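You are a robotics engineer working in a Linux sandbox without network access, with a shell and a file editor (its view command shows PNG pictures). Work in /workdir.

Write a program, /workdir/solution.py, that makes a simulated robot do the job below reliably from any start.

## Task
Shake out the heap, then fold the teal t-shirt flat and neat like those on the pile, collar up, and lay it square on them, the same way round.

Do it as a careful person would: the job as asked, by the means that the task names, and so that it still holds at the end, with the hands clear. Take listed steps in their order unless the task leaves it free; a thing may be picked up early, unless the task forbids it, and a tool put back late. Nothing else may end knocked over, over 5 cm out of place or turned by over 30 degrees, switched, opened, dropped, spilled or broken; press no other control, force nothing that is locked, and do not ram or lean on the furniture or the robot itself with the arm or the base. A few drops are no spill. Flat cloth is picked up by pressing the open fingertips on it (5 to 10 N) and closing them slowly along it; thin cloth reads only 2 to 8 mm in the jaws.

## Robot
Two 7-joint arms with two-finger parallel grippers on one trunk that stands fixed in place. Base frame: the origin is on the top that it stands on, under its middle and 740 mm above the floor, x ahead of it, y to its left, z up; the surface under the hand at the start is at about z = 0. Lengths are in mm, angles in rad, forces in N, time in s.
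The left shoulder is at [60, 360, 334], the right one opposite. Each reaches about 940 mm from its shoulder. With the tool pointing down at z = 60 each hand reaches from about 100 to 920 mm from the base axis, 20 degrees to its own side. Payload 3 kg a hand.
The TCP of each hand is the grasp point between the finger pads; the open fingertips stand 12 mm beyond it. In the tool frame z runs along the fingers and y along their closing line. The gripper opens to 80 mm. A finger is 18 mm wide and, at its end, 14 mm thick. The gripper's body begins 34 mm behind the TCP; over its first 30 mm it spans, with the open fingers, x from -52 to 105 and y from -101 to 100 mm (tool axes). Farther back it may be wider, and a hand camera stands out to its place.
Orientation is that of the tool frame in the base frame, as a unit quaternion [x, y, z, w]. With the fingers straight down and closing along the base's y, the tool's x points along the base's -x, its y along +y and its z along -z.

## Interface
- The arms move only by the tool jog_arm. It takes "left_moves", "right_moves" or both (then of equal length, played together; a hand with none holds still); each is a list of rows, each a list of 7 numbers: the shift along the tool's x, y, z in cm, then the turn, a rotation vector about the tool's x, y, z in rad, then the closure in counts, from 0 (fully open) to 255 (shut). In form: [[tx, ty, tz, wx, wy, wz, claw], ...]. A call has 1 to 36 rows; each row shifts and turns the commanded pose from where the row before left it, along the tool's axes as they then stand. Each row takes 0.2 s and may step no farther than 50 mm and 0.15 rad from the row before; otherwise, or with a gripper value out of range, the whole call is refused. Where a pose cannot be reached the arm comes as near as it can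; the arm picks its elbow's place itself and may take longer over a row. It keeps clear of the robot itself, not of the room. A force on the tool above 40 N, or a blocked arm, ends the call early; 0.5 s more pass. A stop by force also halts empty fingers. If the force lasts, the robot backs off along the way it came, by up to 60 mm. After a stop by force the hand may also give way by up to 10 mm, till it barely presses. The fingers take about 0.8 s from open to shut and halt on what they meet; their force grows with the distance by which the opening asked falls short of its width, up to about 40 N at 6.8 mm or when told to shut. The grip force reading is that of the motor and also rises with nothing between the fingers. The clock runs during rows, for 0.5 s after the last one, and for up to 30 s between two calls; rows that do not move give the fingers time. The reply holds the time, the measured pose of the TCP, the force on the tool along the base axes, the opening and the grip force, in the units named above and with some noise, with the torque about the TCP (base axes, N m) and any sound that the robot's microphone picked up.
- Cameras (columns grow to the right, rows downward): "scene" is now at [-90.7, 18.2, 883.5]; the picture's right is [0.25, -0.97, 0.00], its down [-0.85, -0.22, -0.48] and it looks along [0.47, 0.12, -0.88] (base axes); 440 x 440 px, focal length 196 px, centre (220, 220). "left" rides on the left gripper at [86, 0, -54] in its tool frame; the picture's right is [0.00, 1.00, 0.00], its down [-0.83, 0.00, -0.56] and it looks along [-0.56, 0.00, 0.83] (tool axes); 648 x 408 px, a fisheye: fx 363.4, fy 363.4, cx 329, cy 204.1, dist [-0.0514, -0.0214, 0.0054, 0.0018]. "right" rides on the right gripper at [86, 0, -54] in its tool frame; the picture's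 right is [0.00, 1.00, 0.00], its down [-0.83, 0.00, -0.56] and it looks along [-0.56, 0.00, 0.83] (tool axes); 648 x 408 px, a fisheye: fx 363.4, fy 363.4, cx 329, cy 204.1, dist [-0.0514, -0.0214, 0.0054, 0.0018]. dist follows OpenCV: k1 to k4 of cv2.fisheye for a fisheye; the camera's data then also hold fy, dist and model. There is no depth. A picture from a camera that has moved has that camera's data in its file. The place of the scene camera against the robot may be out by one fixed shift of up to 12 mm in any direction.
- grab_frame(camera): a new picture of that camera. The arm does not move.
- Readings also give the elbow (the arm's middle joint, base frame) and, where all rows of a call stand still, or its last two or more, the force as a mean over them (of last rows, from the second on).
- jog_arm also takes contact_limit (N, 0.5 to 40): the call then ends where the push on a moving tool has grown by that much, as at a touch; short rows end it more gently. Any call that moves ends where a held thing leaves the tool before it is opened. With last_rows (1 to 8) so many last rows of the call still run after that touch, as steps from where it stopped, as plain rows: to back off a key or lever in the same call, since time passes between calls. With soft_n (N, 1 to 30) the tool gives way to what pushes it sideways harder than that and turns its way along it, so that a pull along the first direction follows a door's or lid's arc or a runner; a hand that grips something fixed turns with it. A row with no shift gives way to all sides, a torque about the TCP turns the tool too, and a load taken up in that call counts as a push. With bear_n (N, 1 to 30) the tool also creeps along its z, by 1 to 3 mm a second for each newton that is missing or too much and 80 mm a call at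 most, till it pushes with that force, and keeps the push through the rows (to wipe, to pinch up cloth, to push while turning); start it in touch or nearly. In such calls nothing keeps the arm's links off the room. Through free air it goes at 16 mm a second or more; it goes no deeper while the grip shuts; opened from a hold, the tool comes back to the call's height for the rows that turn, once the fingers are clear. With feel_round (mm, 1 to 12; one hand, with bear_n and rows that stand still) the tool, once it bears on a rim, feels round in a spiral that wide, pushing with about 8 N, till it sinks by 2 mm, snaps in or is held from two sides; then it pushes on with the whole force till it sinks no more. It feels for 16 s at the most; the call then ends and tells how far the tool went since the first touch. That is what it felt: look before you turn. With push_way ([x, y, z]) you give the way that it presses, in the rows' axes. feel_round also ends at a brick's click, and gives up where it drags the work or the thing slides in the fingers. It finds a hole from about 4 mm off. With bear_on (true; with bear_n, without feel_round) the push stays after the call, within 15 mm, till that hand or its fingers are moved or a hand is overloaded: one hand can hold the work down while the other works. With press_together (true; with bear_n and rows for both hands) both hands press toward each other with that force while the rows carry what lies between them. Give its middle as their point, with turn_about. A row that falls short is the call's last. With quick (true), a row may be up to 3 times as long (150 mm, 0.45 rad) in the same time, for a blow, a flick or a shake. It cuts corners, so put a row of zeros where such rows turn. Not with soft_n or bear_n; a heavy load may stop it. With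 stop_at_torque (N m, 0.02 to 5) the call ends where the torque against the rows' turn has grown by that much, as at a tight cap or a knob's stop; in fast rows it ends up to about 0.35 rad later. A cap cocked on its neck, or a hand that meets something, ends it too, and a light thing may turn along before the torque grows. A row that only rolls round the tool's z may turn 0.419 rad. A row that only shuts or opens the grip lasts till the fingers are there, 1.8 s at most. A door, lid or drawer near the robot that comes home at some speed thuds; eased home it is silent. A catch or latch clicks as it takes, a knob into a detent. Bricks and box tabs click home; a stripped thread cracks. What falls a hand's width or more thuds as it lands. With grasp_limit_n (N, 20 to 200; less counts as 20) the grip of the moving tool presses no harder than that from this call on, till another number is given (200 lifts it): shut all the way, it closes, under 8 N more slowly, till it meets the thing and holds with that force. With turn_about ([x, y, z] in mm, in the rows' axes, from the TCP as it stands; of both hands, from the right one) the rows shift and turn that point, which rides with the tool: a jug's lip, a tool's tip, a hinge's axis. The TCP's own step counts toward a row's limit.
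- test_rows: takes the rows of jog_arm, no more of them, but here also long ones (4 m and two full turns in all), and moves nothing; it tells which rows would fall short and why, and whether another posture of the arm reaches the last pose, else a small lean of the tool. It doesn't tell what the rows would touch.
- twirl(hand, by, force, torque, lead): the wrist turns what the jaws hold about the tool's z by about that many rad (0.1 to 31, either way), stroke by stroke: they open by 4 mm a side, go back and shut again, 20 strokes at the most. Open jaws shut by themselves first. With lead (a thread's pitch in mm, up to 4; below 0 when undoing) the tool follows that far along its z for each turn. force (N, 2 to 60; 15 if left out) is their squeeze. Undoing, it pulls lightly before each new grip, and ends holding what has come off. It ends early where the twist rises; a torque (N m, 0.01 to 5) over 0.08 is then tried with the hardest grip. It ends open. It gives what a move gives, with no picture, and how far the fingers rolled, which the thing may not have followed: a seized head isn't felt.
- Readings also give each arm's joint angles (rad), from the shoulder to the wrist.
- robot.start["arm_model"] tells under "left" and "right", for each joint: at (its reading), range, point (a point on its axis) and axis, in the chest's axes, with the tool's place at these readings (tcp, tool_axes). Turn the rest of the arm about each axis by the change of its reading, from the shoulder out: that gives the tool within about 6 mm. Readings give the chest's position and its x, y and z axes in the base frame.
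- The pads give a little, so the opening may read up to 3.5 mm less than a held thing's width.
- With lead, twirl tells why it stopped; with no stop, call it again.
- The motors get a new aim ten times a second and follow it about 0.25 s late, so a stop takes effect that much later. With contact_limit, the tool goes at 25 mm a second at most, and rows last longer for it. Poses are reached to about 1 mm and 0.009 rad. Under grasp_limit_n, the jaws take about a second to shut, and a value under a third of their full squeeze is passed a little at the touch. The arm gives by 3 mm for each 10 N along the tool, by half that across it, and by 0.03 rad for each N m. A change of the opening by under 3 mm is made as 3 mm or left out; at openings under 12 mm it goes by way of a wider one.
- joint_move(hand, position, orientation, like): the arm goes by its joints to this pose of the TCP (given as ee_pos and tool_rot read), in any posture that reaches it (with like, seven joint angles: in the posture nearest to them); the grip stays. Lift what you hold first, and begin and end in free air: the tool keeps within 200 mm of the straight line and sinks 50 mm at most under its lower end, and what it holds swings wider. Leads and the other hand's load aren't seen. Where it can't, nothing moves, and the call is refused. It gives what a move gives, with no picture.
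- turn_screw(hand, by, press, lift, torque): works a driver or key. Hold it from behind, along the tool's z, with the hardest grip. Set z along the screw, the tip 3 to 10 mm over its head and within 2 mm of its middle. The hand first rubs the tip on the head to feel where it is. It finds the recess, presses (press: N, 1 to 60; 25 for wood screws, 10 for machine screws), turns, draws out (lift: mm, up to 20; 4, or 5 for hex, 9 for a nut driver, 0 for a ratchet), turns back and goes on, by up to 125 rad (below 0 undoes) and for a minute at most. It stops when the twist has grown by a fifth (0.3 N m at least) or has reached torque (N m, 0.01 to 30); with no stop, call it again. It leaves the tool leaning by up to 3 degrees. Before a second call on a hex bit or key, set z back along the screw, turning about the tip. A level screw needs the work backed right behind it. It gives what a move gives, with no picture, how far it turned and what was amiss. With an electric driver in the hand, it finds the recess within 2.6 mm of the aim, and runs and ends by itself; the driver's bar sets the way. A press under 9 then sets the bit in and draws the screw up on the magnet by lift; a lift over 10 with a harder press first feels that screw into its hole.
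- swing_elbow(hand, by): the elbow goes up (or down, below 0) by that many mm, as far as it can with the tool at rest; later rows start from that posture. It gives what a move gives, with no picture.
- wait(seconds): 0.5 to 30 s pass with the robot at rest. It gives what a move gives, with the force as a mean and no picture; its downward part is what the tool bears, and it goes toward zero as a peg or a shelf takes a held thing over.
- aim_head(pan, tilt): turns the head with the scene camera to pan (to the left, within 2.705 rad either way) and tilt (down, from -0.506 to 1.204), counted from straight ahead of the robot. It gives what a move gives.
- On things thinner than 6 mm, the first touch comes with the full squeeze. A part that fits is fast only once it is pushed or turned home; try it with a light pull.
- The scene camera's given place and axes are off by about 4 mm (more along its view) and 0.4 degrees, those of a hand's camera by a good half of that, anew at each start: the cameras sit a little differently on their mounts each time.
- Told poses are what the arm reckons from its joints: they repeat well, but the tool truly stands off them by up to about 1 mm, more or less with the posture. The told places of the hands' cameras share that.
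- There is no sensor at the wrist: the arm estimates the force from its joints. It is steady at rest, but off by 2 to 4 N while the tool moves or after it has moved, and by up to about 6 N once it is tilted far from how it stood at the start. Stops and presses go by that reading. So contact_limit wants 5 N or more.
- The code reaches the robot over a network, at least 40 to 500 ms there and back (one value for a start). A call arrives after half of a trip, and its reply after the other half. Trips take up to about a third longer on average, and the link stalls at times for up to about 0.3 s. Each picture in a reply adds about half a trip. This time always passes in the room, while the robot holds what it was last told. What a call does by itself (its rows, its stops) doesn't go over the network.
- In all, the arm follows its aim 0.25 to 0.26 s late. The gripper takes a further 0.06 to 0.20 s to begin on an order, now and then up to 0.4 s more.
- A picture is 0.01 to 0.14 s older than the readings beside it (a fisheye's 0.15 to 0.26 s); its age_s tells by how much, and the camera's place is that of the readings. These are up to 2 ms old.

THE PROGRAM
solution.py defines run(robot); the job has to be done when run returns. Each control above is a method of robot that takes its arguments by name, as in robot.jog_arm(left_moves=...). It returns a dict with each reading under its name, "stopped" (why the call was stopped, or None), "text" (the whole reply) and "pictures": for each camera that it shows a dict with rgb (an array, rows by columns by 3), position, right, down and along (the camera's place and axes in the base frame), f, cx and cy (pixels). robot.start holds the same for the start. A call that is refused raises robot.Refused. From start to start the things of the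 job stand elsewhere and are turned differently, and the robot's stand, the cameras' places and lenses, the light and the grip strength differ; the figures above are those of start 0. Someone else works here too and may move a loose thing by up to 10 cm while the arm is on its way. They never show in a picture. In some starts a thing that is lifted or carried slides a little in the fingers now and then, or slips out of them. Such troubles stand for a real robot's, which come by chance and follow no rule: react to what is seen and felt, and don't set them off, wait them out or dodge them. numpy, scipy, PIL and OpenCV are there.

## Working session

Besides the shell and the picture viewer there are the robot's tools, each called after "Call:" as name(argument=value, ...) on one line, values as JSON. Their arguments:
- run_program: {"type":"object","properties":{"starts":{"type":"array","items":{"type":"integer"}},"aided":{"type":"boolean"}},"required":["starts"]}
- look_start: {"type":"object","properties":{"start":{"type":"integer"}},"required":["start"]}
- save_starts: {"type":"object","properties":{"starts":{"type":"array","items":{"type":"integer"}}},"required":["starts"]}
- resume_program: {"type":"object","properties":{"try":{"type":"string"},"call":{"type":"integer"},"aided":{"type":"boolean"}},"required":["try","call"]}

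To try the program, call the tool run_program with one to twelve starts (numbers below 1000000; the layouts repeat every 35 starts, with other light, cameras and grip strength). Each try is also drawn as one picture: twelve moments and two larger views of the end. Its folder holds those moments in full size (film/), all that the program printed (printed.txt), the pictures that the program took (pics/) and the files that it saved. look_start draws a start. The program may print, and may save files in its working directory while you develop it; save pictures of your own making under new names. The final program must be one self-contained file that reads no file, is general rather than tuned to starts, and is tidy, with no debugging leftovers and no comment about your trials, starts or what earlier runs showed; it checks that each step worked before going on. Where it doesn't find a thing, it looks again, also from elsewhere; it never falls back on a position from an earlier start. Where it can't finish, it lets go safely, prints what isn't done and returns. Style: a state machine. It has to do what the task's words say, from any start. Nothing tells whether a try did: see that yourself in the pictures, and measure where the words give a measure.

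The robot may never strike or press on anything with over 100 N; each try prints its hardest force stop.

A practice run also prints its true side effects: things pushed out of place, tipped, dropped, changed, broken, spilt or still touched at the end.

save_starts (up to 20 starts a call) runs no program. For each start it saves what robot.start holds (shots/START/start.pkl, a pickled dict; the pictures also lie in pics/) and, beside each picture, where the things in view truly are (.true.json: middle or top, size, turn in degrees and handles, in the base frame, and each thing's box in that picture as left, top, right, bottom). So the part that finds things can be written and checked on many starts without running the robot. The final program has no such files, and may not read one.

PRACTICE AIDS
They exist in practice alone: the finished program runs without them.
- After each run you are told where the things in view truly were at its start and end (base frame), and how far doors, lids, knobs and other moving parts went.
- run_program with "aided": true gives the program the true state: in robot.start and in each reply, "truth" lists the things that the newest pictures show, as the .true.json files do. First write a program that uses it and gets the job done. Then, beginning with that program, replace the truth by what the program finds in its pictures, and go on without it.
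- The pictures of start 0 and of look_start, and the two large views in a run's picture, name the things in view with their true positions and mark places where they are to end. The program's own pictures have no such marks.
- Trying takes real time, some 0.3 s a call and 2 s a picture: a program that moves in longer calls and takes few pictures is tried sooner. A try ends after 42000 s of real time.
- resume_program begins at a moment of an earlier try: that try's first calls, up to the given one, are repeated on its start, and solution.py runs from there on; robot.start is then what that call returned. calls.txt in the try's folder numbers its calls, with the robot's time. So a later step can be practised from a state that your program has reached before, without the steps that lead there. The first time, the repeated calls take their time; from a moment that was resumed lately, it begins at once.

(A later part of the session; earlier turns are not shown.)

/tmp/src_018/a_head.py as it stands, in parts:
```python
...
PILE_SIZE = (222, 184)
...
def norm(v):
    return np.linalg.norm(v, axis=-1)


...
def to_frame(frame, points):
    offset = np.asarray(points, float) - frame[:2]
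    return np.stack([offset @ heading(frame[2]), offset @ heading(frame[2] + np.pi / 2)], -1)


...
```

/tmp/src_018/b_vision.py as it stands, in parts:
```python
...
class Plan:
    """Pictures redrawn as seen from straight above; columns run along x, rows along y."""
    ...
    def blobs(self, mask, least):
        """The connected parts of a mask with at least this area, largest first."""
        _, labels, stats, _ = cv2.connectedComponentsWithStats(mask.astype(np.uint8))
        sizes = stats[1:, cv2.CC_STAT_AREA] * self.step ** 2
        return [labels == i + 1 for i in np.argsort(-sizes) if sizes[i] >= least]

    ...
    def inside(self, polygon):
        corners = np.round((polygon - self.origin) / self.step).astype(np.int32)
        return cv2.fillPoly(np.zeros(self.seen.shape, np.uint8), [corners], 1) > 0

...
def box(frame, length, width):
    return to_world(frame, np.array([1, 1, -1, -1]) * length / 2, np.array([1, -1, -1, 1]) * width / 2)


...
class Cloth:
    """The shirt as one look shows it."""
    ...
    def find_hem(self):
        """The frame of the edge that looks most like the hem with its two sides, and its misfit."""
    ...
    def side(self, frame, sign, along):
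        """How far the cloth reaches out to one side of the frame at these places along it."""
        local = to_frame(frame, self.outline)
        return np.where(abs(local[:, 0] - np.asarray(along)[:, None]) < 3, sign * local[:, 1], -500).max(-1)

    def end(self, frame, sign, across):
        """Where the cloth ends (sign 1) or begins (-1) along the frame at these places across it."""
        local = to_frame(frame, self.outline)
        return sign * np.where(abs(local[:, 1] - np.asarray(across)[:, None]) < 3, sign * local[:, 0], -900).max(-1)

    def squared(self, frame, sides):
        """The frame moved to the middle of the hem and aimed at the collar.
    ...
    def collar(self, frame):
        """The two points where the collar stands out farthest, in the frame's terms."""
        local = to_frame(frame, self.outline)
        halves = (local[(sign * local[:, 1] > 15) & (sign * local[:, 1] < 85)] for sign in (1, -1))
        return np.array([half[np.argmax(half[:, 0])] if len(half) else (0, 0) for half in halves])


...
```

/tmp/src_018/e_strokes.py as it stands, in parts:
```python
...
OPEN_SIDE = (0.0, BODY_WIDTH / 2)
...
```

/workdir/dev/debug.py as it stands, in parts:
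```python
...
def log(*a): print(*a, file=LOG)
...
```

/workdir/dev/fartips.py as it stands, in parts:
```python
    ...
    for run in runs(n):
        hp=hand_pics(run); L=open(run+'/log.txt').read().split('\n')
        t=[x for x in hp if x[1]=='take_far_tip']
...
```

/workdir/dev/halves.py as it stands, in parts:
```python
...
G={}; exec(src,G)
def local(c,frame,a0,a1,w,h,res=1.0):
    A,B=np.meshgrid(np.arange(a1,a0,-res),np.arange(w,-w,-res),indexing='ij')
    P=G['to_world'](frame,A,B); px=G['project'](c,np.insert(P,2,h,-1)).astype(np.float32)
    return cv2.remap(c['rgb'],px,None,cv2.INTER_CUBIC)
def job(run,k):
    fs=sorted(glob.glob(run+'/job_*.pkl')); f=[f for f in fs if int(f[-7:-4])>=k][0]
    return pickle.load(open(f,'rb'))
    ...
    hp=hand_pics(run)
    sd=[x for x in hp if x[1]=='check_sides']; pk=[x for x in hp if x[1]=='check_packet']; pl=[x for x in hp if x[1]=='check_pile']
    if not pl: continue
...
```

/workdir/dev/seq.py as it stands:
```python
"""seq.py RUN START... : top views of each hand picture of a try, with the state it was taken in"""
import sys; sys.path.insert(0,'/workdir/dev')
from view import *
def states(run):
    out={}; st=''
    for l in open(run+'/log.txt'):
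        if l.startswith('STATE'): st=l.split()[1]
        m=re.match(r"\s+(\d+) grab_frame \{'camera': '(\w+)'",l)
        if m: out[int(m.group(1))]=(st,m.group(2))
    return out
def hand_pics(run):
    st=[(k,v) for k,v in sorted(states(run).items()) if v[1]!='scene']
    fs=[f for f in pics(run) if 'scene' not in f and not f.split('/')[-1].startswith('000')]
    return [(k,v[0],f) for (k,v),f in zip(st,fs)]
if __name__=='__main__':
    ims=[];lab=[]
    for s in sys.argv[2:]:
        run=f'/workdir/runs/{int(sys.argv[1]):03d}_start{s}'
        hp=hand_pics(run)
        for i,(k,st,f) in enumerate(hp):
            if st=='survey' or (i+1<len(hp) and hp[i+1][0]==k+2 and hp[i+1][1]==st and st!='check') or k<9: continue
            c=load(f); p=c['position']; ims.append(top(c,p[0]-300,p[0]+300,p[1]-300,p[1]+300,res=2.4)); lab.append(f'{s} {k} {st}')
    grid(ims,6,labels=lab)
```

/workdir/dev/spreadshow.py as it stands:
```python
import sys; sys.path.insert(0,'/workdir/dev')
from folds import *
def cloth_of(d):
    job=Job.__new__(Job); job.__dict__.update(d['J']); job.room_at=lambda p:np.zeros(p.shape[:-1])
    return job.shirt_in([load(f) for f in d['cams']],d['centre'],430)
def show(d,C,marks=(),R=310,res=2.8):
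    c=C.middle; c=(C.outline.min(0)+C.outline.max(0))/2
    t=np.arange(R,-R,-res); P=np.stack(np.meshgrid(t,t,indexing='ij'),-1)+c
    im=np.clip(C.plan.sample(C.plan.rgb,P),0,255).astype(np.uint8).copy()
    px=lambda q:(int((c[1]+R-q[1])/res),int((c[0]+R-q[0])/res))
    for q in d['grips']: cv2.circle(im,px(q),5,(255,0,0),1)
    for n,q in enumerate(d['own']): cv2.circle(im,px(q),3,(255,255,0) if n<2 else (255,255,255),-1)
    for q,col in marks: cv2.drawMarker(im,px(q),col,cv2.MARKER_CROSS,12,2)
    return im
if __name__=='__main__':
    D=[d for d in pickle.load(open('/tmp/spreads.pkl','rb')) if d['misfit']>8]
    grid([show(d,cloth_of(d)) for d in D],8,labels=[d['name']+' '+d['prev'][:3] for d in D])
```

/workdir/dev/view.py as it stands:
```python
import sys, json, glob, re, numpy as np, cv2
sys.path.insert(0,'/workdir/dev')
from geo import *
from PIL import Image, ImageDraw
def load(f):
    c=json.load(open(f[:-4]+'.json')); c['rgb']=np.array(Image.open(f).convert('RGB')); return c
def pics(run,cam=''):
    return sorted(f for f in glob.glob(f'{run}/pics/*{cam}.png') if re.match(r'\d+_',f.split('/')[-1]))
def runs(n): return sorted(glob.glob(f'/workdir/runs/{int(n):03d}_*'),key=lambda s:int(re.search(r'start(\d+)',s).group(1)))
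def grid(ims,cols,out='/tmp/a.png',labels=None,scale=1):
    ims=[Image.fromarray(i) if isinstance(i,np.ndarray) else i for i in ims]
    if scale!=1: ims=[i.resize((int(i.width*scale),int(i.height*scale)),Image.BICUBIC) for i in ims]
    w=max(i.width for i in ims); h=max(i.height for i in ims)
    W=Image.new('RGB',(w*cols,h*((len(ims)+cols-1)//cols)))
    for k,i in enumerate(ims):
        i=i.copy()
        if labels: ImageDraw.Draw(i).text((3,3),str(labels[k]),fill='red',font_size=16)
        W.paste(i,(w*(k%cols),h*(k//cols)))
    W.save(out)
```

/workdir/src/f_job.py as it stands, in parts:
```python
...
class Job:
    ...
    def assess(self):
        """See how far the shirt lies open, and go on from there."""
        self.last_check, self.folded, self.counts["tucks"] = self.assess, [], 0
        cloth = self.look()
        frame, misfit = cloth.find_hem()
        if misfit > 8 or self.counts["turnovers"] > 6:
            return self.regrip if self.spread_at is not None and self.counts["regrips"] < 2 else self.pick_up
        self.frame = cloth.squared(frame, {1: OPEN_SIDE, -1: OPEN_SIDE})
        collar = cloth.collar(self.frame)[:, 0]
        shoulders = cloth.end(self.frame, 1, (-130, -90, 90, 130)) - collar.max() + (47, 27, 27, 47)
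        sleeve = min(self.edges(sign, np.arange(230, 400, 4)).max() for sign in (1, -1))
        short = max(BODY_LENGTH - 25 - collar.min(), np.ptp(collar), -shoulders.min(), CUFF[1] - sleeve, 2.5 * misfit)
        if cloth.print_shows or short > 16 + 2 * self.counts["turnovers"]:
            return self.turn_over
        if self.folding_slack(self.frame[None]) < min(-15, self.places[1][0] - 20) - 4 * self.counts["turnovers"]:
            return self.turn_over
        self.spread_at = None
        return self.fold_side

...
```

View /tmp/a.png

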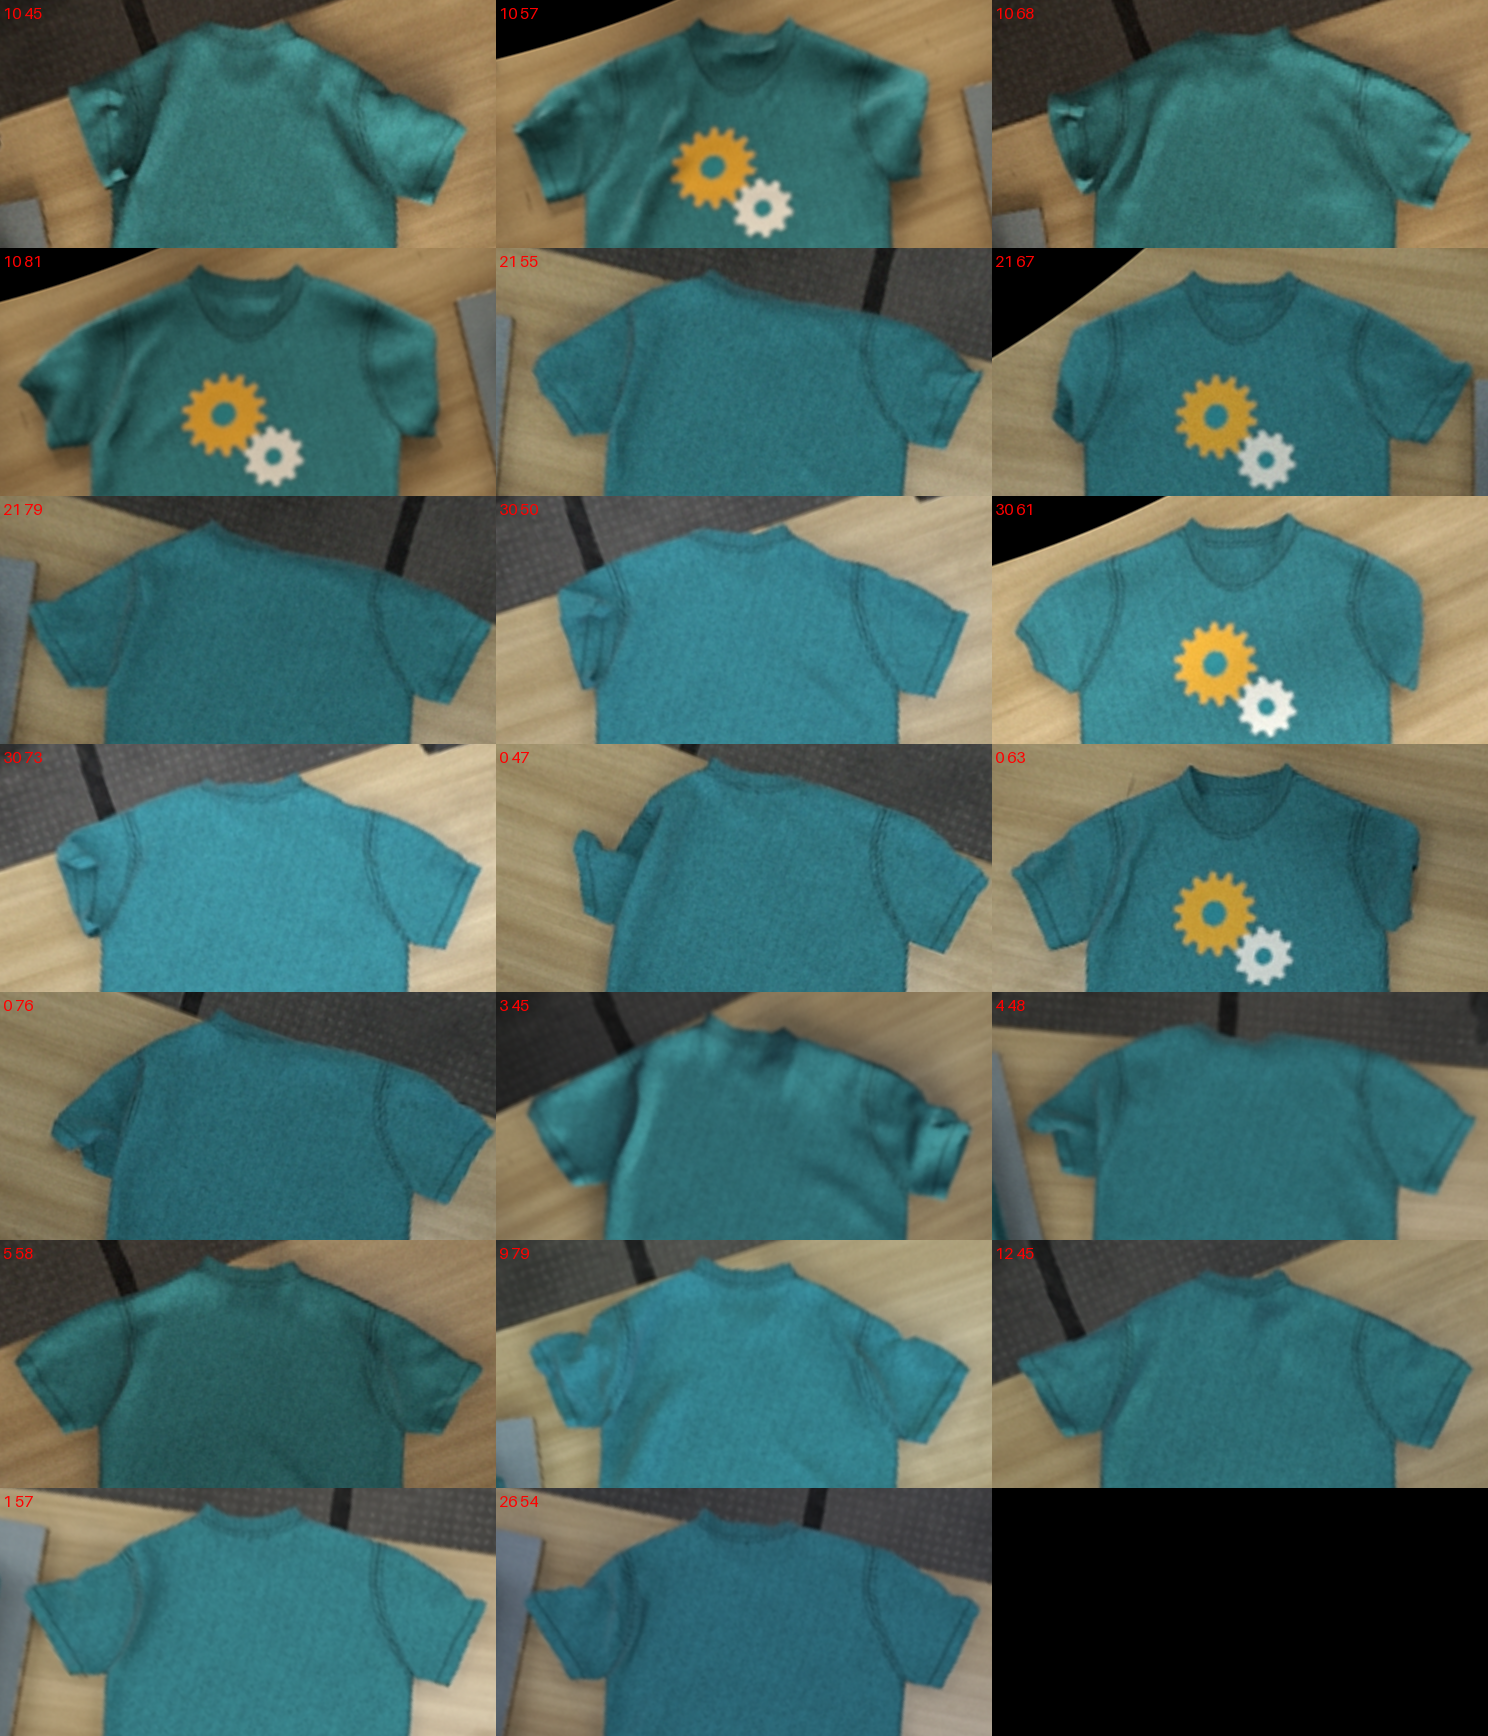

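```bash
cd /workdir && cat dev/turnovers.py; cat > dev/lays.py <<'EOF'
"""lays.py RUN...: features of each chest-down lay and what the side folds then gave"""
import sys; sys.path.insert(0,'/workdir/dev')
from halves import *
globals().update({k:v for k,v in G.items() if not k.startswith('__') and k not in ('run',)})
np.set_printoptions(precision=0,suppress=True,linewidth=200)
ims=[];lab=[]
for n in sys.argv[1:]:
  for run in runs(n):
    s=run.split('start')[1]; hp=hand_pics(run)
    if not glob.glob(run+'/job_*.pkl'): continue
    for i,(k,st,f) in enumerate(hp):
        if st!='assess' or (i+1<len(hp) and hp[i+1][1]=='assess' and hp[i+1][0]-k<7): continue
        try: j=job(run,k)
        except IndexError: continue
        if j['frame'] is None or not j['counts']['turnovers']: continue
        cams=[load(g) for kk,st2,g in hp[max(0,i-2):i+1] if st2=='assess' and k-kk<9]
        plan=Plan(cams,j['where'],430,5.0,2.0)
        pile=plan.inside(box(j['pile'],*np.add(PILE_SIZE,50)))
        bl=plan.blobs(plan.teal&~pile,2500)
        c=Cloth(plan,bl[0]); fr,mis=c.find_hem()
        if mis>8 or c.print_shows: continue
        fr=c.squared(fr,{1:OPEN_SIDE,-1:OPEN_SIDE}); col=c.collar(fr)[:,0]
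        sh=c.end(fr,1,(130,90,-90,-130)); sl=[c.side(fr,g,np.arange(230,400,4)).max() for g in (1,-1)]
        nxt=[x[1][:7] for x in hp[i+1:i+4]]
        pl=j['places'][0]; d=to_frame(pl[np.argmin(norm(pl[:,:2]-fr[:2]))],fr[:2])
        print(n,s,k,'mis %.1f'%mis,'col',col,'sh',sh,'sl',np.array(sl),'off',d,nxt)
        if min(sl)<212 or min(sh[0],sh[3])<375: ims.append(local(cams[-1],fr,200,460,260,5,1.4)); lab.append(f'{n} {s} {k}')
grid(ims,4,labels=lab)
EOF
python3 dev/lays.py 12 13 14 18
```

```text
import sys; sys.path.insert(0,'/workdir/dev')
from spreadshow import *
ims=[];lab=[]
for n in sys.argv[1:]:
    for run in runs(n):
        L,S=steps(run); hp=hand_pics(run)
        for j,(i,st,k) in enumerate(S[:-2]):
            if st!='turn_over' or S[j+1][1]!='assess' or S[j-1][1]=='regrip': continue
            J=pickle.load(open(run+'/job_%03d.pkl'%k,'rb')); J2=pickle.load(open(run+'/job_%03d.pkl'%S[j+1][2],'rb')); F=J['frame']
            j2=j+1 if S[j+2][1]!='recover' else j+3
            if j2+1>=len(S): continue
            C=cloth_at(run,hp,S[j2][2],S[j2+1][2],J,J2['where'])
            if C is None: continue
            hold=[l for l in L[i:S[j+1][0]] if "'left': array" in l][-1]; P={h:np.array(ast.literal_eval(x)) for h,x in re.findall(r"'(.)\w+': array\((\[.*?\])\)",hold)}
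            f,m=C.find_hem()
            if f is None: continue
            f=C.squared(f,{1:OPEN_SIDE,-1:OPEN_SIDE}); col=C.collar(f)
            jog=[l for l in L[i:S[j+1][0]] if ' jog ' in l]; g=np.array([ast.literal_eval(x) for x in re.findall(r"\('.', (\[.*?\]),",jog[-2])],float)
            w=re.findall(r"\], ([\d.]+), \[",jog[-3])
            T=[round(np.degrees(wrap(P[h][3]+np.pi/2-F[2],np.pi))) for h in 'lr']
            print(run.split('/')[-1],'turns',T,'lean',[P[h][4] for h in 'lr'],'w',w,'misfit %.1f'%m,'collar',col[:,0].round(),'width',(C.side(f,1,(30,120,200))+C.side(f,-1,(30,120,200))).round(),'sleeve',[int(C.side(f,k,np.arange(230,400,4)).max()) for k in (1,-1)],'P' if C.print_shows else 'b',S[j2+1][1])
            R=np.array([heading(f[2]),heading(f[2]+np.pi/2)]); a,b=np.meshgrid(np.arange(460,-30,-2.),np.arange(250,-250,-2.),indexing='ij')
            ims.append(np.clip(C.plan.sample(C.plan.rgb,to_world(f,a,b)),0,255).astype(np.uint8)); lab.append(run.split('/')[-1][1:].replace('_start',':')+str(T))
grid(ims,7,labels=lab)Traceback (most recent call last):
  File "/workdir/dev/lays.py", line 15, in <module>
    if j['frame'] is None or not j['counts']['turnovers']: continue
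                                 ~^^^^^^^^^^
KeyError: 'counts'
```

View /tmp/a.png

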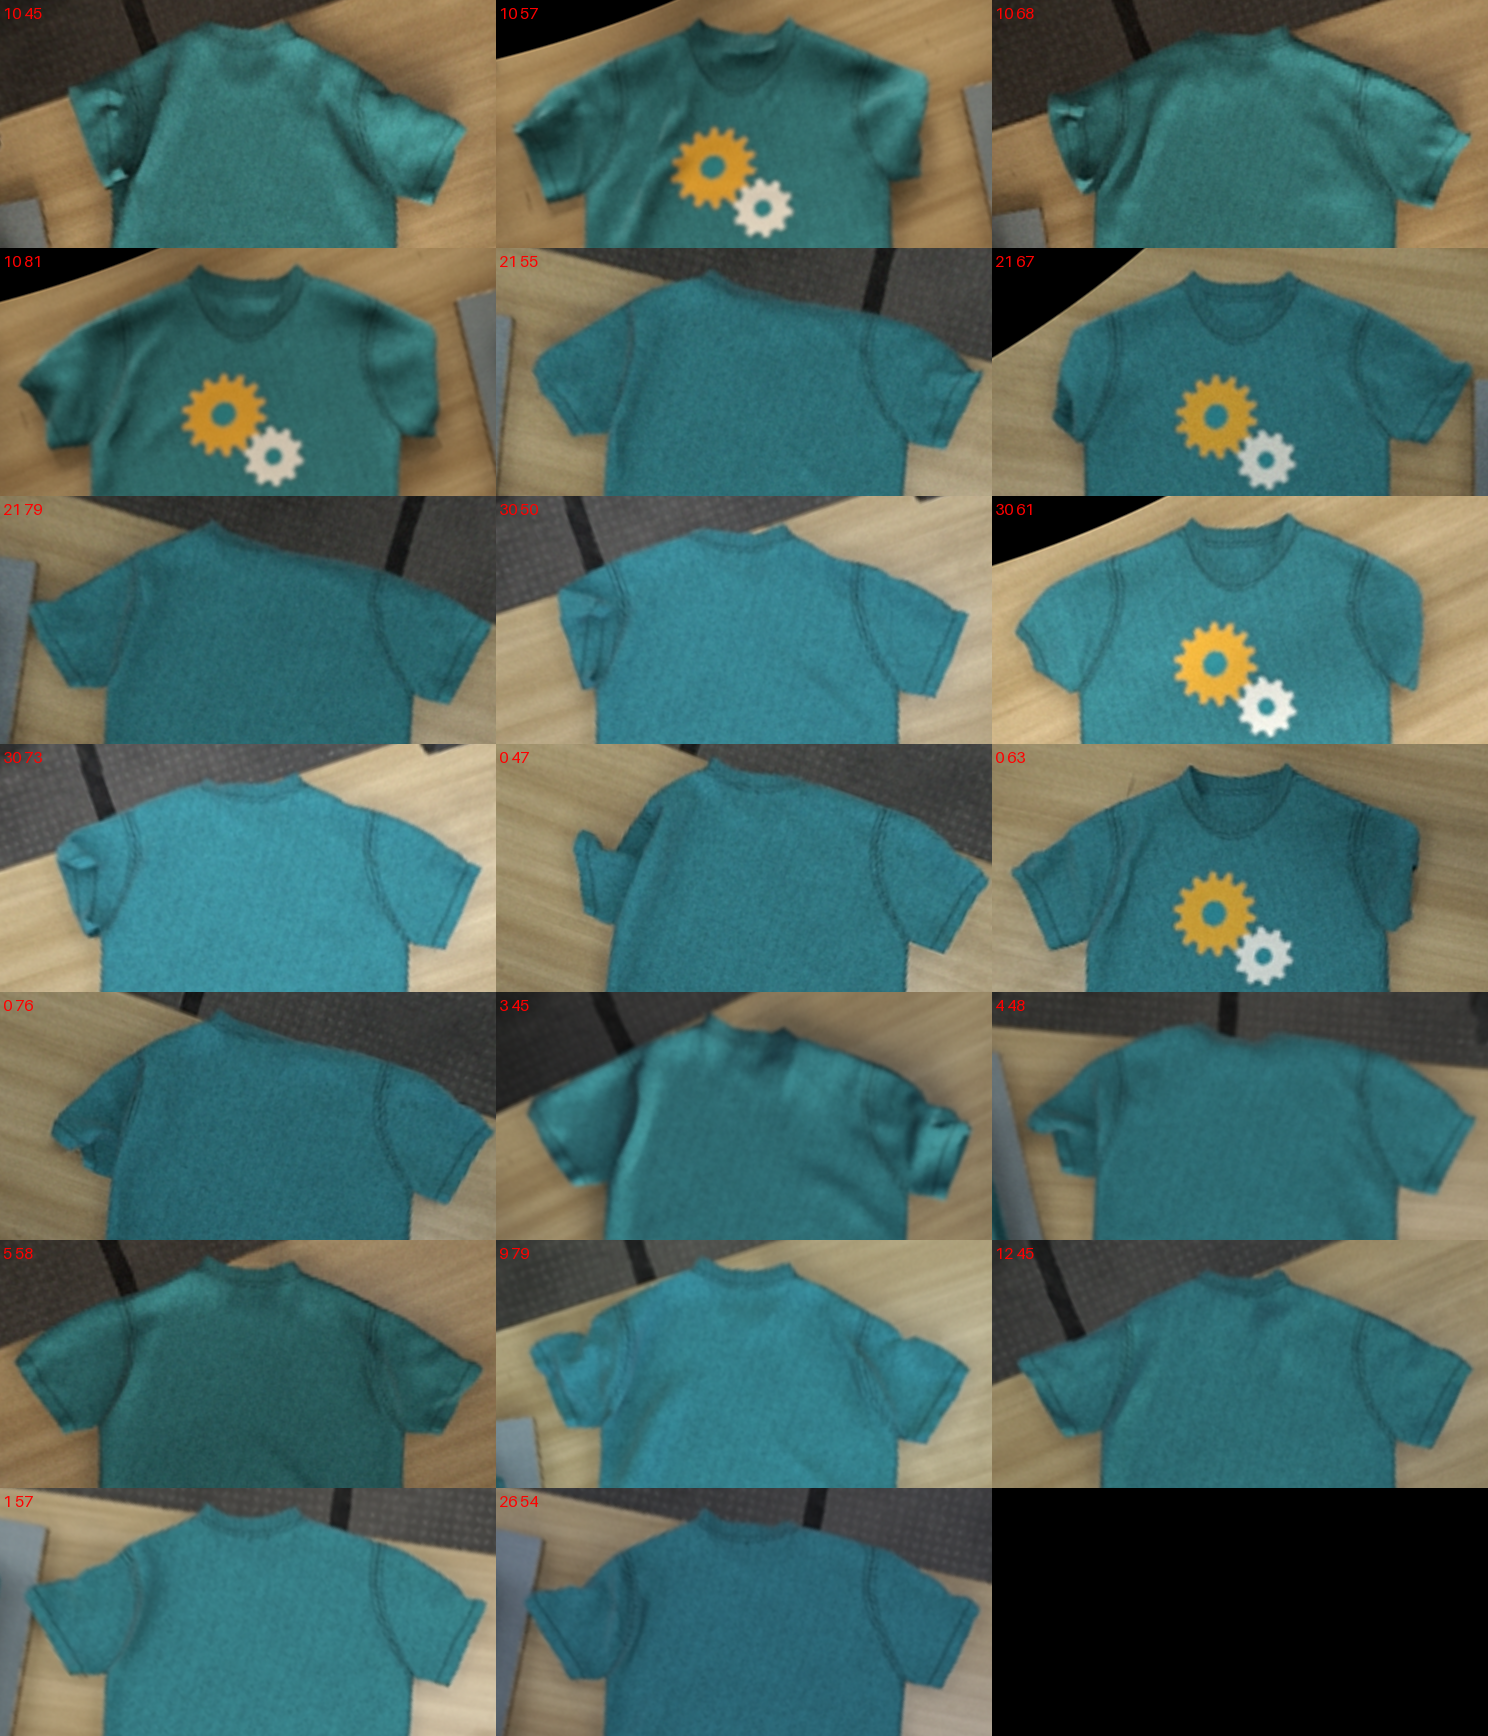

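```bash
cd /workdir && sed -i "s/if j\['frame'\] is None or not j\['counts'\]\['turnovers'\]: continue/if j['frame'] is None or not (j['counts']['turnovers'] if 'counts' in j else j.get('turnovers',1)): continue/" dev/lays.py && python3 dev/lays.py 12 13 14 18
```

```text
12 0 81 mis 4.0 col [395. 394.] sh [353. 370. 370. 348.] sl [234. 233.] off [-1.  0.] ['check_s', 'check_s', 'check_s']
12 3 44 mis 3.9 col [442. 438.] sh [397. 418. 413. 393.] sl [234. 246.] off [-1. -1.] ['check_s', 'check_s', 'check_s']
12 4 44 mis 4.0 col [437. 427.] sh [397. 417. 405. 388.] sl [213. 240.] off [-1. -0.] ['check_s', 'check_s', 'check_p']
12 9 43 mis 2.9 col [435. 431.] sh [400. 415. 407. 391.] sl [225. 240.] off [3. 1.] ['assess', 'assess']
12 9 55 mis 3.0 col [435. 431.] sh [398. 415. 407. 390.] sl [225. 243.] off [3. 3.] ['assess']
12 9 64 mis 3.0 col [435. 430.] sh [398. 415. 407. 390.] sl [226. 241.] off [-2.  4.] []
12 10 43 mis 5.1 col [388. 383.] sh [330. 366. 357. 342.] sl [205. 232.] off [-2.  0.] ['assess', 'assess', 'assess']
12 10 68 mis 3.2 col [383. 378.] sh [331. 361. 351. 329.] sl [191. 226.] off [-1.  4.] ['assess', 'assess', 'assess']
12 10 94 mis 4.2 col [382. 379.] sh [323. 358. 355. 336.] sl [191. 240.] off [ 2. -0.] ['assess', 'assess', 'assess']
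12 10 116 mis 3.9 col [373. 371.] sh [334. 352. 347. 328.] sl [169. 238.] off [-1.  0.] ['assess', 'assess', 'assess']
12 10 126 mis 3.7 col [376. 374.] sh [335. 353. 350. 331.] sl [169. 239.] off [2. 0.] ['assess', 'assess', 'assess']
12 10 149 mis 3.9 col [362. 360.] sh [323. 342. 337. 317.] sl [181. 235.] off [ 0. -1.] ['assess']
12 12 43 mis 5.8 col [402. 404.] sh [360. 380. 377. 357.] sl [223. 234.] off [-1. -2.] ['assess', 'assess', 'spread']
12 12 103 mis 4.0 col [396. 399.] sh [355. 376. 371. 353.] sl [218. 230.] off [2. 1.] ['assess', 'assess', 'assess']
12 12 129 mis 4.3 col [387. 384.] sh [346. 366. 361. 342.] sl [188. 198.] off [2. 4.] ['assess', 'assess', 'assess']
12 12 154 mis 4.7 col [392. 389.] sh [353. 372. 366. 347.] sl [235. 189.] off [-1.  1.] ['check_s', 'check_s']
12 14 43 mis 4.1 col [413. 409.] sh [363. 389. 387. 370.] sl [182. 244.] off [3. 3.] ['check_s', 'check_s', 'check_s']
12 15 41 mis 4.4 col [398. 401.] sh [351. 376. 377. 364.] sl [207. 235.] off [ 0. -1.] ['check_s', 'check_s', 'check_s']
12 16 45 mis 4.9 col [393. 390.] sh [353. 371. 365. 353.] sl [239. 225.] off [-2.  2.] ['check_s', 'check_s', 'check_s']
12 17 112 mis 4.2 col [405. 407.] sh [362. 382. 383. 364.] sl [235. 191.] off [-1. -2.] ['check_s', 'check_s', 'check_s']
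13 0 47 mis 2.8 col [439. 433.] sh [397. 416. 404. 371.] sl [237. 219.] off [-3.  3.] ['check_s', 'check_s', 'check_s']
13 3 80 mis 6.1 col [438. 434.] sh [394. 414. 408. 386.] sl [198. 230.] off [-1.  1.] ['assess', 'assess', 'assess']
13 3 103 mis 3.1 col [434. 432.] sh [391. 409. 407. 389.] sl [204. 234.] off [-3.  0.] ['check_s', 'check_s', 'assess']
13 4 51 mis 3.8 col [415. 416.] sh [371. 392. 397. 380.] sl [235. 225.] off [1. 0.] ['check_s', 'assess', 'pick_up']
13 5 39 mis 3.7 col [443. 436.] sh [398. 418. 413. 396.] sl [237. 245.] off [-0.  4.] ['check_s', 'check_s', 'assess']
13 5 91 mis 3.6 col [411. 362.] sh [327. 401. 349. 345.] sl [167. 224.] off [359.  21.] ['assess', 'assess', 'assess']
13 5 117 mis 3.5 col [437. 433.] sh [394. 414. 412. 394.] sl [198. 212.] off [-4.  1.] ['check_s', 'check_s', 'check_p']
13 7 41 mis 4.8 col [401. 395.] sh [360. 378. 371. 356.] sl [228. 235.] off [ 3. -2.] ['check_s', 'check_s', 'check_s']
13 9 41 mis 3.6 col [436. 431.] sh [393. 413. 410. 396.] sl [226. 244.] off [-1.  2.] ['check_s', 'check_s', 'check_p']
13 10 44 mis 2.7 col [397. 396.] sh [336. 374. 374. 359.] sl [185. 233.] off [-0. -1.] ['check_s', 'check_s', 'check_p']
13 12 55 mis 3.5 col [436. 431.] sh [387. 413. 405. 388.] sl [222. 233.] off [-4.  4.] ['check_s', 'check_s', 'check_s']
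13 14 42 mis 3.3 col [408. 404.] sh [360. 384. 379. 367.] sl [218. 237.] off [ 1. -1.] ['check_s', 'check_s', 'check_s']
13 15 42 mis 2.2 col [427. 417.] sh [380. 401. 395. 385.] sl [222. 241.] off [-2.  1.] ['check_s', 'check_s', 'check_s']
13 16 41 mis 3.6 col [426. 429.] sh [381. 407. 409. 397.] sl [212. 236.] off [2. 1.] ['check_s', 'assess', 'pick_up']
13 17 52 mis 3.8 col [438. 433.] sh [392. 411. 414. 395.] sl [191. 245.] off [-5. -3.] ['check_s', 'check_s', 'check_p']
14 0 41 mis 3.1 col [425. 426.] sh [380. 400. 404. 392.] sl [228. 242.] off [-2.  1.] ['check_s', 'check_s', 'check_p']
14 1 49 mis 3.6 col [442. 439.] sh [385. 417. 414. 398.] sl [208. 242.] off [-4. -0.] ['check_s', 'check_s', 'check_s']
14 3 39 mis 3.9 col [435. 429.] sh [396. 411. 406. 389.] sl [235. 237.] off [1. 2.] ['check_s', 'check_s', 'check_s']
14 4 76 mis 6.2 col [430. 428.] sh [397. 417. 412. 393.] sl [246. 239.] off [-2.  2.] ['assess', 'assess', 'assess']
14 4 98 mis 5.8 col [424. 426.] sh [390. 408. 402. 386.] sl [223. 245.] off [-2.  1.] ['assess']
14 5 74 mis 4.3 col [436. 432.] sh [360. 410. 413. 398.] sl [173. 248.] off [0. 5.] ['assess', 'assess', 'assess']
14 5 98 mis 4.6 col [435. 433.] sh [400. 414. 414. 398.] sl [244. 208.] off [-1.  1.] ['check_s', 'check_s', 'check_s']
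14 7 42 mis 2.9 col [432. 436.] sh [396. 416. 411. 395.] sl [241. 235.] off [-0.  2.] ['check_s', 'check_s', 'check_p']
14 9 108 mis 3.1 col [436. 433.] sh [398. 417. 414. 397.] sl [186. 244.] off [140. 151.] []
14 10 61 mis 3.7 col [435. 429.] sh [364. 407. 404. 390.] sl [186. 217.] off [-1.  0.] ['assess', 'assess', 'assess']
14 10 85 mis 3.7 col [432. 428.] sh [388. 407. 407. 393.] sl [228. 220.] off [-0.  1.] ['check_s', 'check_s', 'check_s']
14 12 42 mis 4.4 col [435. 425.] sh [378. 408. 399. 383.] sl [218. 241.] off [-4. -3.] ['check_s', 'check_s', 'check_p']
14 21 101 mis 2.8 col [437. 436.] sh [397. 417. 417. 399.] sl [196. 201.] off [-0. -0.] ['check_s', 'check_s', 'check_s']
14 30 40 mis 3.9 col [438. 437.] sh [385. 415. 412. 399.] sl [193. 241.] off [-1.  0.] ['check_s', 'check_s', 'assess']
14 30 99 mis 5.2 col [422. 389.] sh [337. 386. 363. 349.] sl [163. 227.] off [60. 88.] []
18 0 47 mis 4.4 col [447. 431.] sh [359. 411. 415. 401.] sl [181. 252.] off [0. 1.] ['assess', 'assess', 'assess']
18 0 76 mis 4.3 col [444. 424.] sh [392. 415. 406. 397.] sl [209. 254.] off [ 1. -0.] ['check_s', 'check_s', 'check_p']
18 1 57 mis 3.7 col [443. 441.] sh [397. 415. 421. 405.] sl [234. 248.] off [1. 0.] ['check_s', 'check_s', 'check_s']
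18 3 45 mis 4.7 col [436. 421.] sh [392. 414. 402. 388.] sl [227. 233.] off [ 0. -0.] ['check_s', 'check_s', 'check_s']
18 4 48 mis 4.9 col [427. 418.] sh [397. 418. 410. 400.] sl [221. 246.] off [-0.  2.] ['check_s', 'check_s', 'check_s']
18 5 58 mis 3.7 col [442. 435.] sh [401. 416. 412. 392.] sl [241. 243.] off [-2. -1.] ['check_s', 'check_s', 'check_s']
18 9 79 mis 4.0 col [441. 433.] sh [392. 415. 408. 384.] sl [222. 235.] off [-1.  2.] ['check_s', 'check_s', 'check_s']
18 10 45 mis 4.2 col [438. 435.] sh [391. 416. 403. 379.] sl [185. 226.] off [-1.  0.] ['assess', 'assess', 'assess']
18 10 68 mis 2.3 col [426. 431.] sh [382. 406. 405. 389.] sl [201. 239.] off [0. 6.] ['assess']
18 12 45 mis 2.5 col [434. 430.] sh [386. 411. 403. 388.] sl [237. 238.] off [3. 4.] ['check_s', 'check_s', 'check_s']
18 21 55 mis 3.1 col [437. 417.] sh [396. 415. 403. 393.] sl [219. 247.] off [-4. -3.] ['assess', 'assess', 'assess']
18 21 79 mis 3.2 col [435. 412.] sh [391. 410. 397. 388.] sl [229. 254.] off [-0.  2.] []
18 26 54 mis 3.7 col [437. 427.] sh [389. 410. 413. 401.] sl [229. 244.] off [2. 2.] ['check_s', 'check_s', 'check_s']
18 30 50 mis 3.6 col [428. 428.] sh [396. 411. 396. 385.] sl [194. 233.] off [1. 1.] ['assess', 'assess', 'assess']
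18 30 73 mis 4.0 col [426. 431.] sh [393. 410. 407. 391.] sl [201. 241.] off [-0.  0.] []
```

View /tmp/a.png

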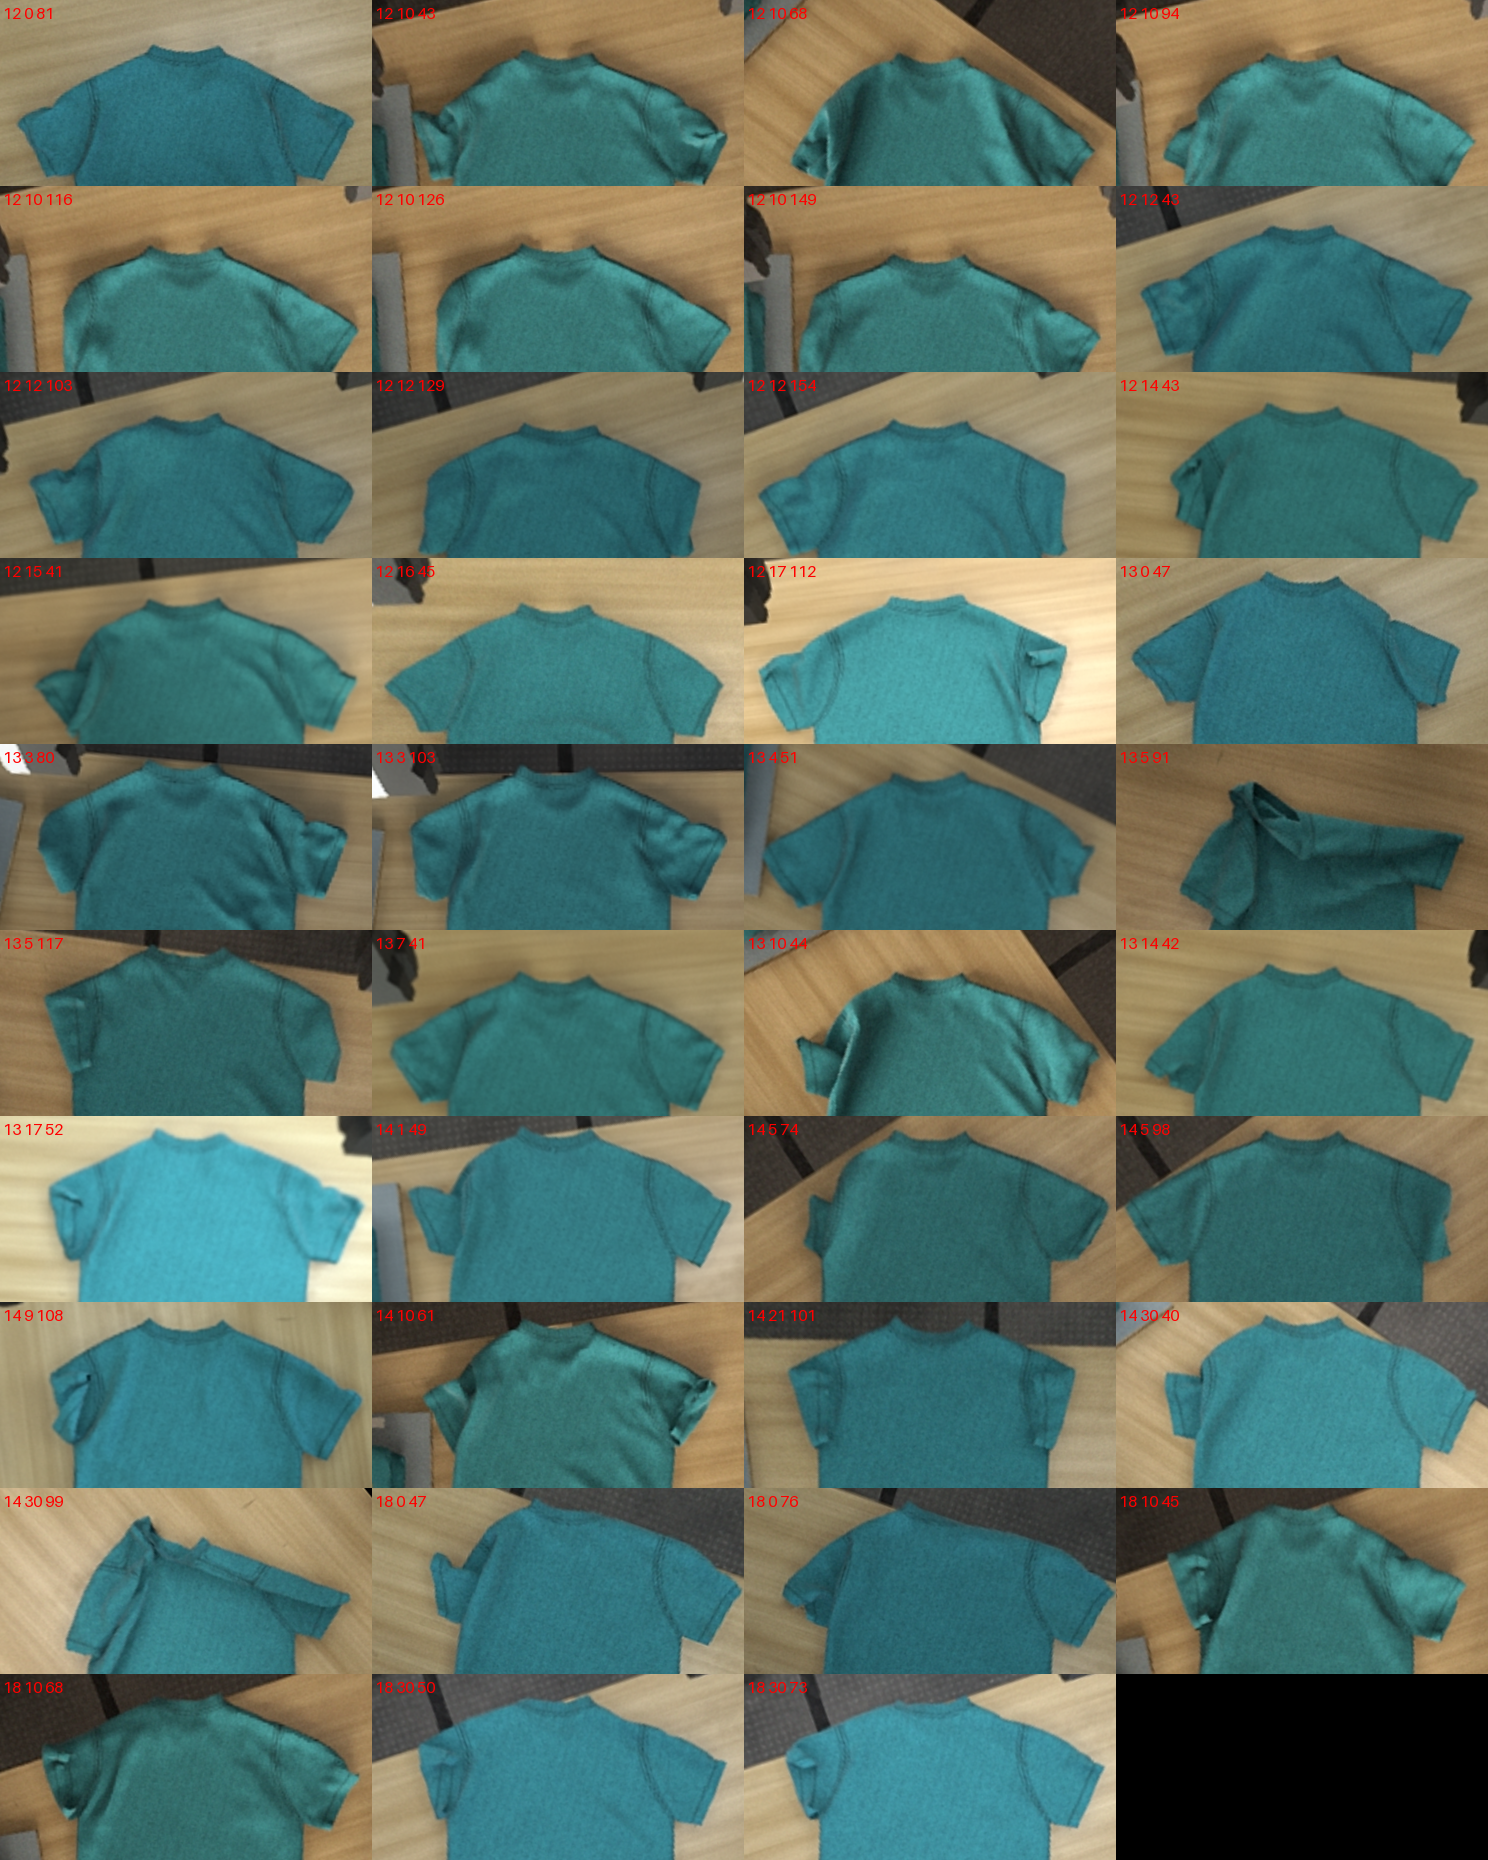

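```bash
cd /workdir && cat > dev/hems.py <<'EOF'
"""hems.py RUN...: hem end before and after the side folds, with the holds"""
import sys; sys.path.insert(0,'/workdir/dev')
from halves import *
import ast
ims=[];lab=[]
for n in sys.argv[1:]:
  for run in runs(n):
    s=run.split('start')[1]; hp=hand_pics(run); L=open(run+'/log.txt').read().split('\n')
    S=[(i,l.split()[1],int(l.split()[3])) for i,l in enumerate(L) if l.startswith('STATE')]
    first=True
    for j,(i,st,k) in enumerate(S[:-2]):
        if st!='fold_side' or S[j+1][1]!='check_sides': continue
        J=job(run,k); F=J['frame']
        hold=[l for l in L[i:S[j+1][0]] if "'left': array" in l][-1]; P={h:np.array(ast.literal_eval(x)) for h,x in re.findall(r"'(.)\w+': array\((\[.*?\])\)",hold)}
        h=min(P,key=lambda h:G['to_frame'](F,P[h][:2])[0]); p=P[h]
        jog=[l for l in L[i:S[j+1][0]] if ' jog ' in l]
        w=[re.findall(r"\('%s', \[.*?\], ([\d.]+),"%h,x) for x in jog[-4:-1]]
        t=f"{n}:{s} {h} at {G['to_frame'](F,p[:2]).round().astype(int).tolist()} yaw {np.degrees(G['wrap'](p[3]-F[2])):.0f} lean {p[4]:.2f} w {[x[0] for x in w]}"; print(t)
        before=[x for x in hp if x[0]<=k][-1]; after=[x for x in hp if x[0]<=S[j+2][2]][-1]
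        if not J['folded']: ims.append(local(load(before[2]),F,-20,130,180,5,1.45)); lab.append(f'{n}:{s}')
        ims.append(local(load(after[2]),F,-20,130,180,8,1.45)); lab.append(t[len(n)+len(s)+1:t.index(' w ')].split(']')[1]+h)
grid(ims,6,labels=lab)
EOF
python3 dev/hems.py 18 14
```

```text
18:0 r at [25, 143] yaw 0 lean 0.00 w ['3.2', '3.2', '28.3']
18:0 l at [13, -140] yaw -180 lean 0.20 w ['4.0', '4.1', '28.1']
18:1 l at [20, 130] yaw -0 lean 0.00 w ['2.6', '2.2', '28.2']
18:1 l at [20, -146] yaw 0 lean 0.40 w ['2.9', '2.9', '27.8']
18:3 l at [25, 132] yaw 0 lean 0.00 w ['3.7', '3.5', '27.5']
18:3 l at [15, -145] yaw -0 lean 0.20 w ['3.5', '3.5', '27.5']
18:4 l at [26, 138] yaw -0 lean -0.15 w ['4.0', '4.0', '27.9']
18:4 l at [18, -143] yaw 0 lean -0.17 w ['3.4', '3.4', '28.4']
18:5 l at [20, 134] yaw 0 lean 0.20 w ['3.6', '3.5', '27.6']
18:5 l at [17, -139] yaw -0 lean 0.20 w ['3.6', '3.5', '27.6']
18:9 l at [24, 133] yaw -135 lean 0.00 w ['3.5', '3.5', '27.4']
18:9 l at [27, -143] yaw -180 lean -0.17 w ['4.8', '4.5', '27.4']
18:12 l at [24, 140] yaw -0 lean 0.00 w ['4.0', '4.0', '28.1']
18:12 l at [14, -146] yaw -180 lean -0.35 w ['4.3', '4.0', '28.1']
18:26 l at [21, 128] yaw -0 lean 0.00 w ['3.5', '3.3', '28.4']
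18:26 l at [21, -150] yaw -0 lean 0.40 w ['3.3', '3.3', '28.4']
14:0 l at [21, 141] yaw 0 lean 0.00 w ['4.0', '4.0', '27.9']
14:0 l at [16, -140] yaw -0 lean 0.00 w ['4.3', '4.3', '28.4']
14:1 l at [33, 136] yaw 0 lean 0.00 w ['3.8', '3.8', '27.8']
14:1 l at [23, -142] yaw -0 lean 0.00 w ['4.8', '4.8', '27.8']
14:3 l at [31, 132] yaw -0 lean 0.00 w ['3.4', '1.9', '27.8']
14:3 l at [23, -144] yaw -0 lean 0.20 w ['3.4', '3.4', '27.4']
14:5 l at [22, 144] yaw 0 lean 0.20 w ['4.0', '4.0', '27.9']
14:5 l at [18, -143] yaw -180 lean -0.35 w ['3.5', '3.6', '27.6']
14:7 r at [19, 139] yaw 0 lean 0.00 w ['3.8', '3.8', '27.8']
14:7 l at [23, -144] yaw -180 lean 0.00 w ['3.8', '3.8', '27.8']
14:10 l at [16, 138] yaw 45 lean 0.00 w ['3.8', '3.8', '27.6']
14:10 l at [23, -143] yaw 0 lean 0.00 w ['3.8', '3.8', '27.6']
14:12 l at [28, 133] yaw 0 lean 0.00 w ['4.0', '3.6', '27.7']
14:12 l at [22, -148] yaw -0 lean 0.20 w ['3.2', '3.2', '27.4']
14:21 r at [14, 136] yaw 180 lean 0.20 w ['4.7', '4.7', '27.7']
14:21 l at [22, -149] yaw -0 lean 0.20 w ['2.9', '2.9', '27.7']
14:30 r at [30, 141] yaw -0 lean 0.40 w ['4.5', '4.2', '28.2']
```

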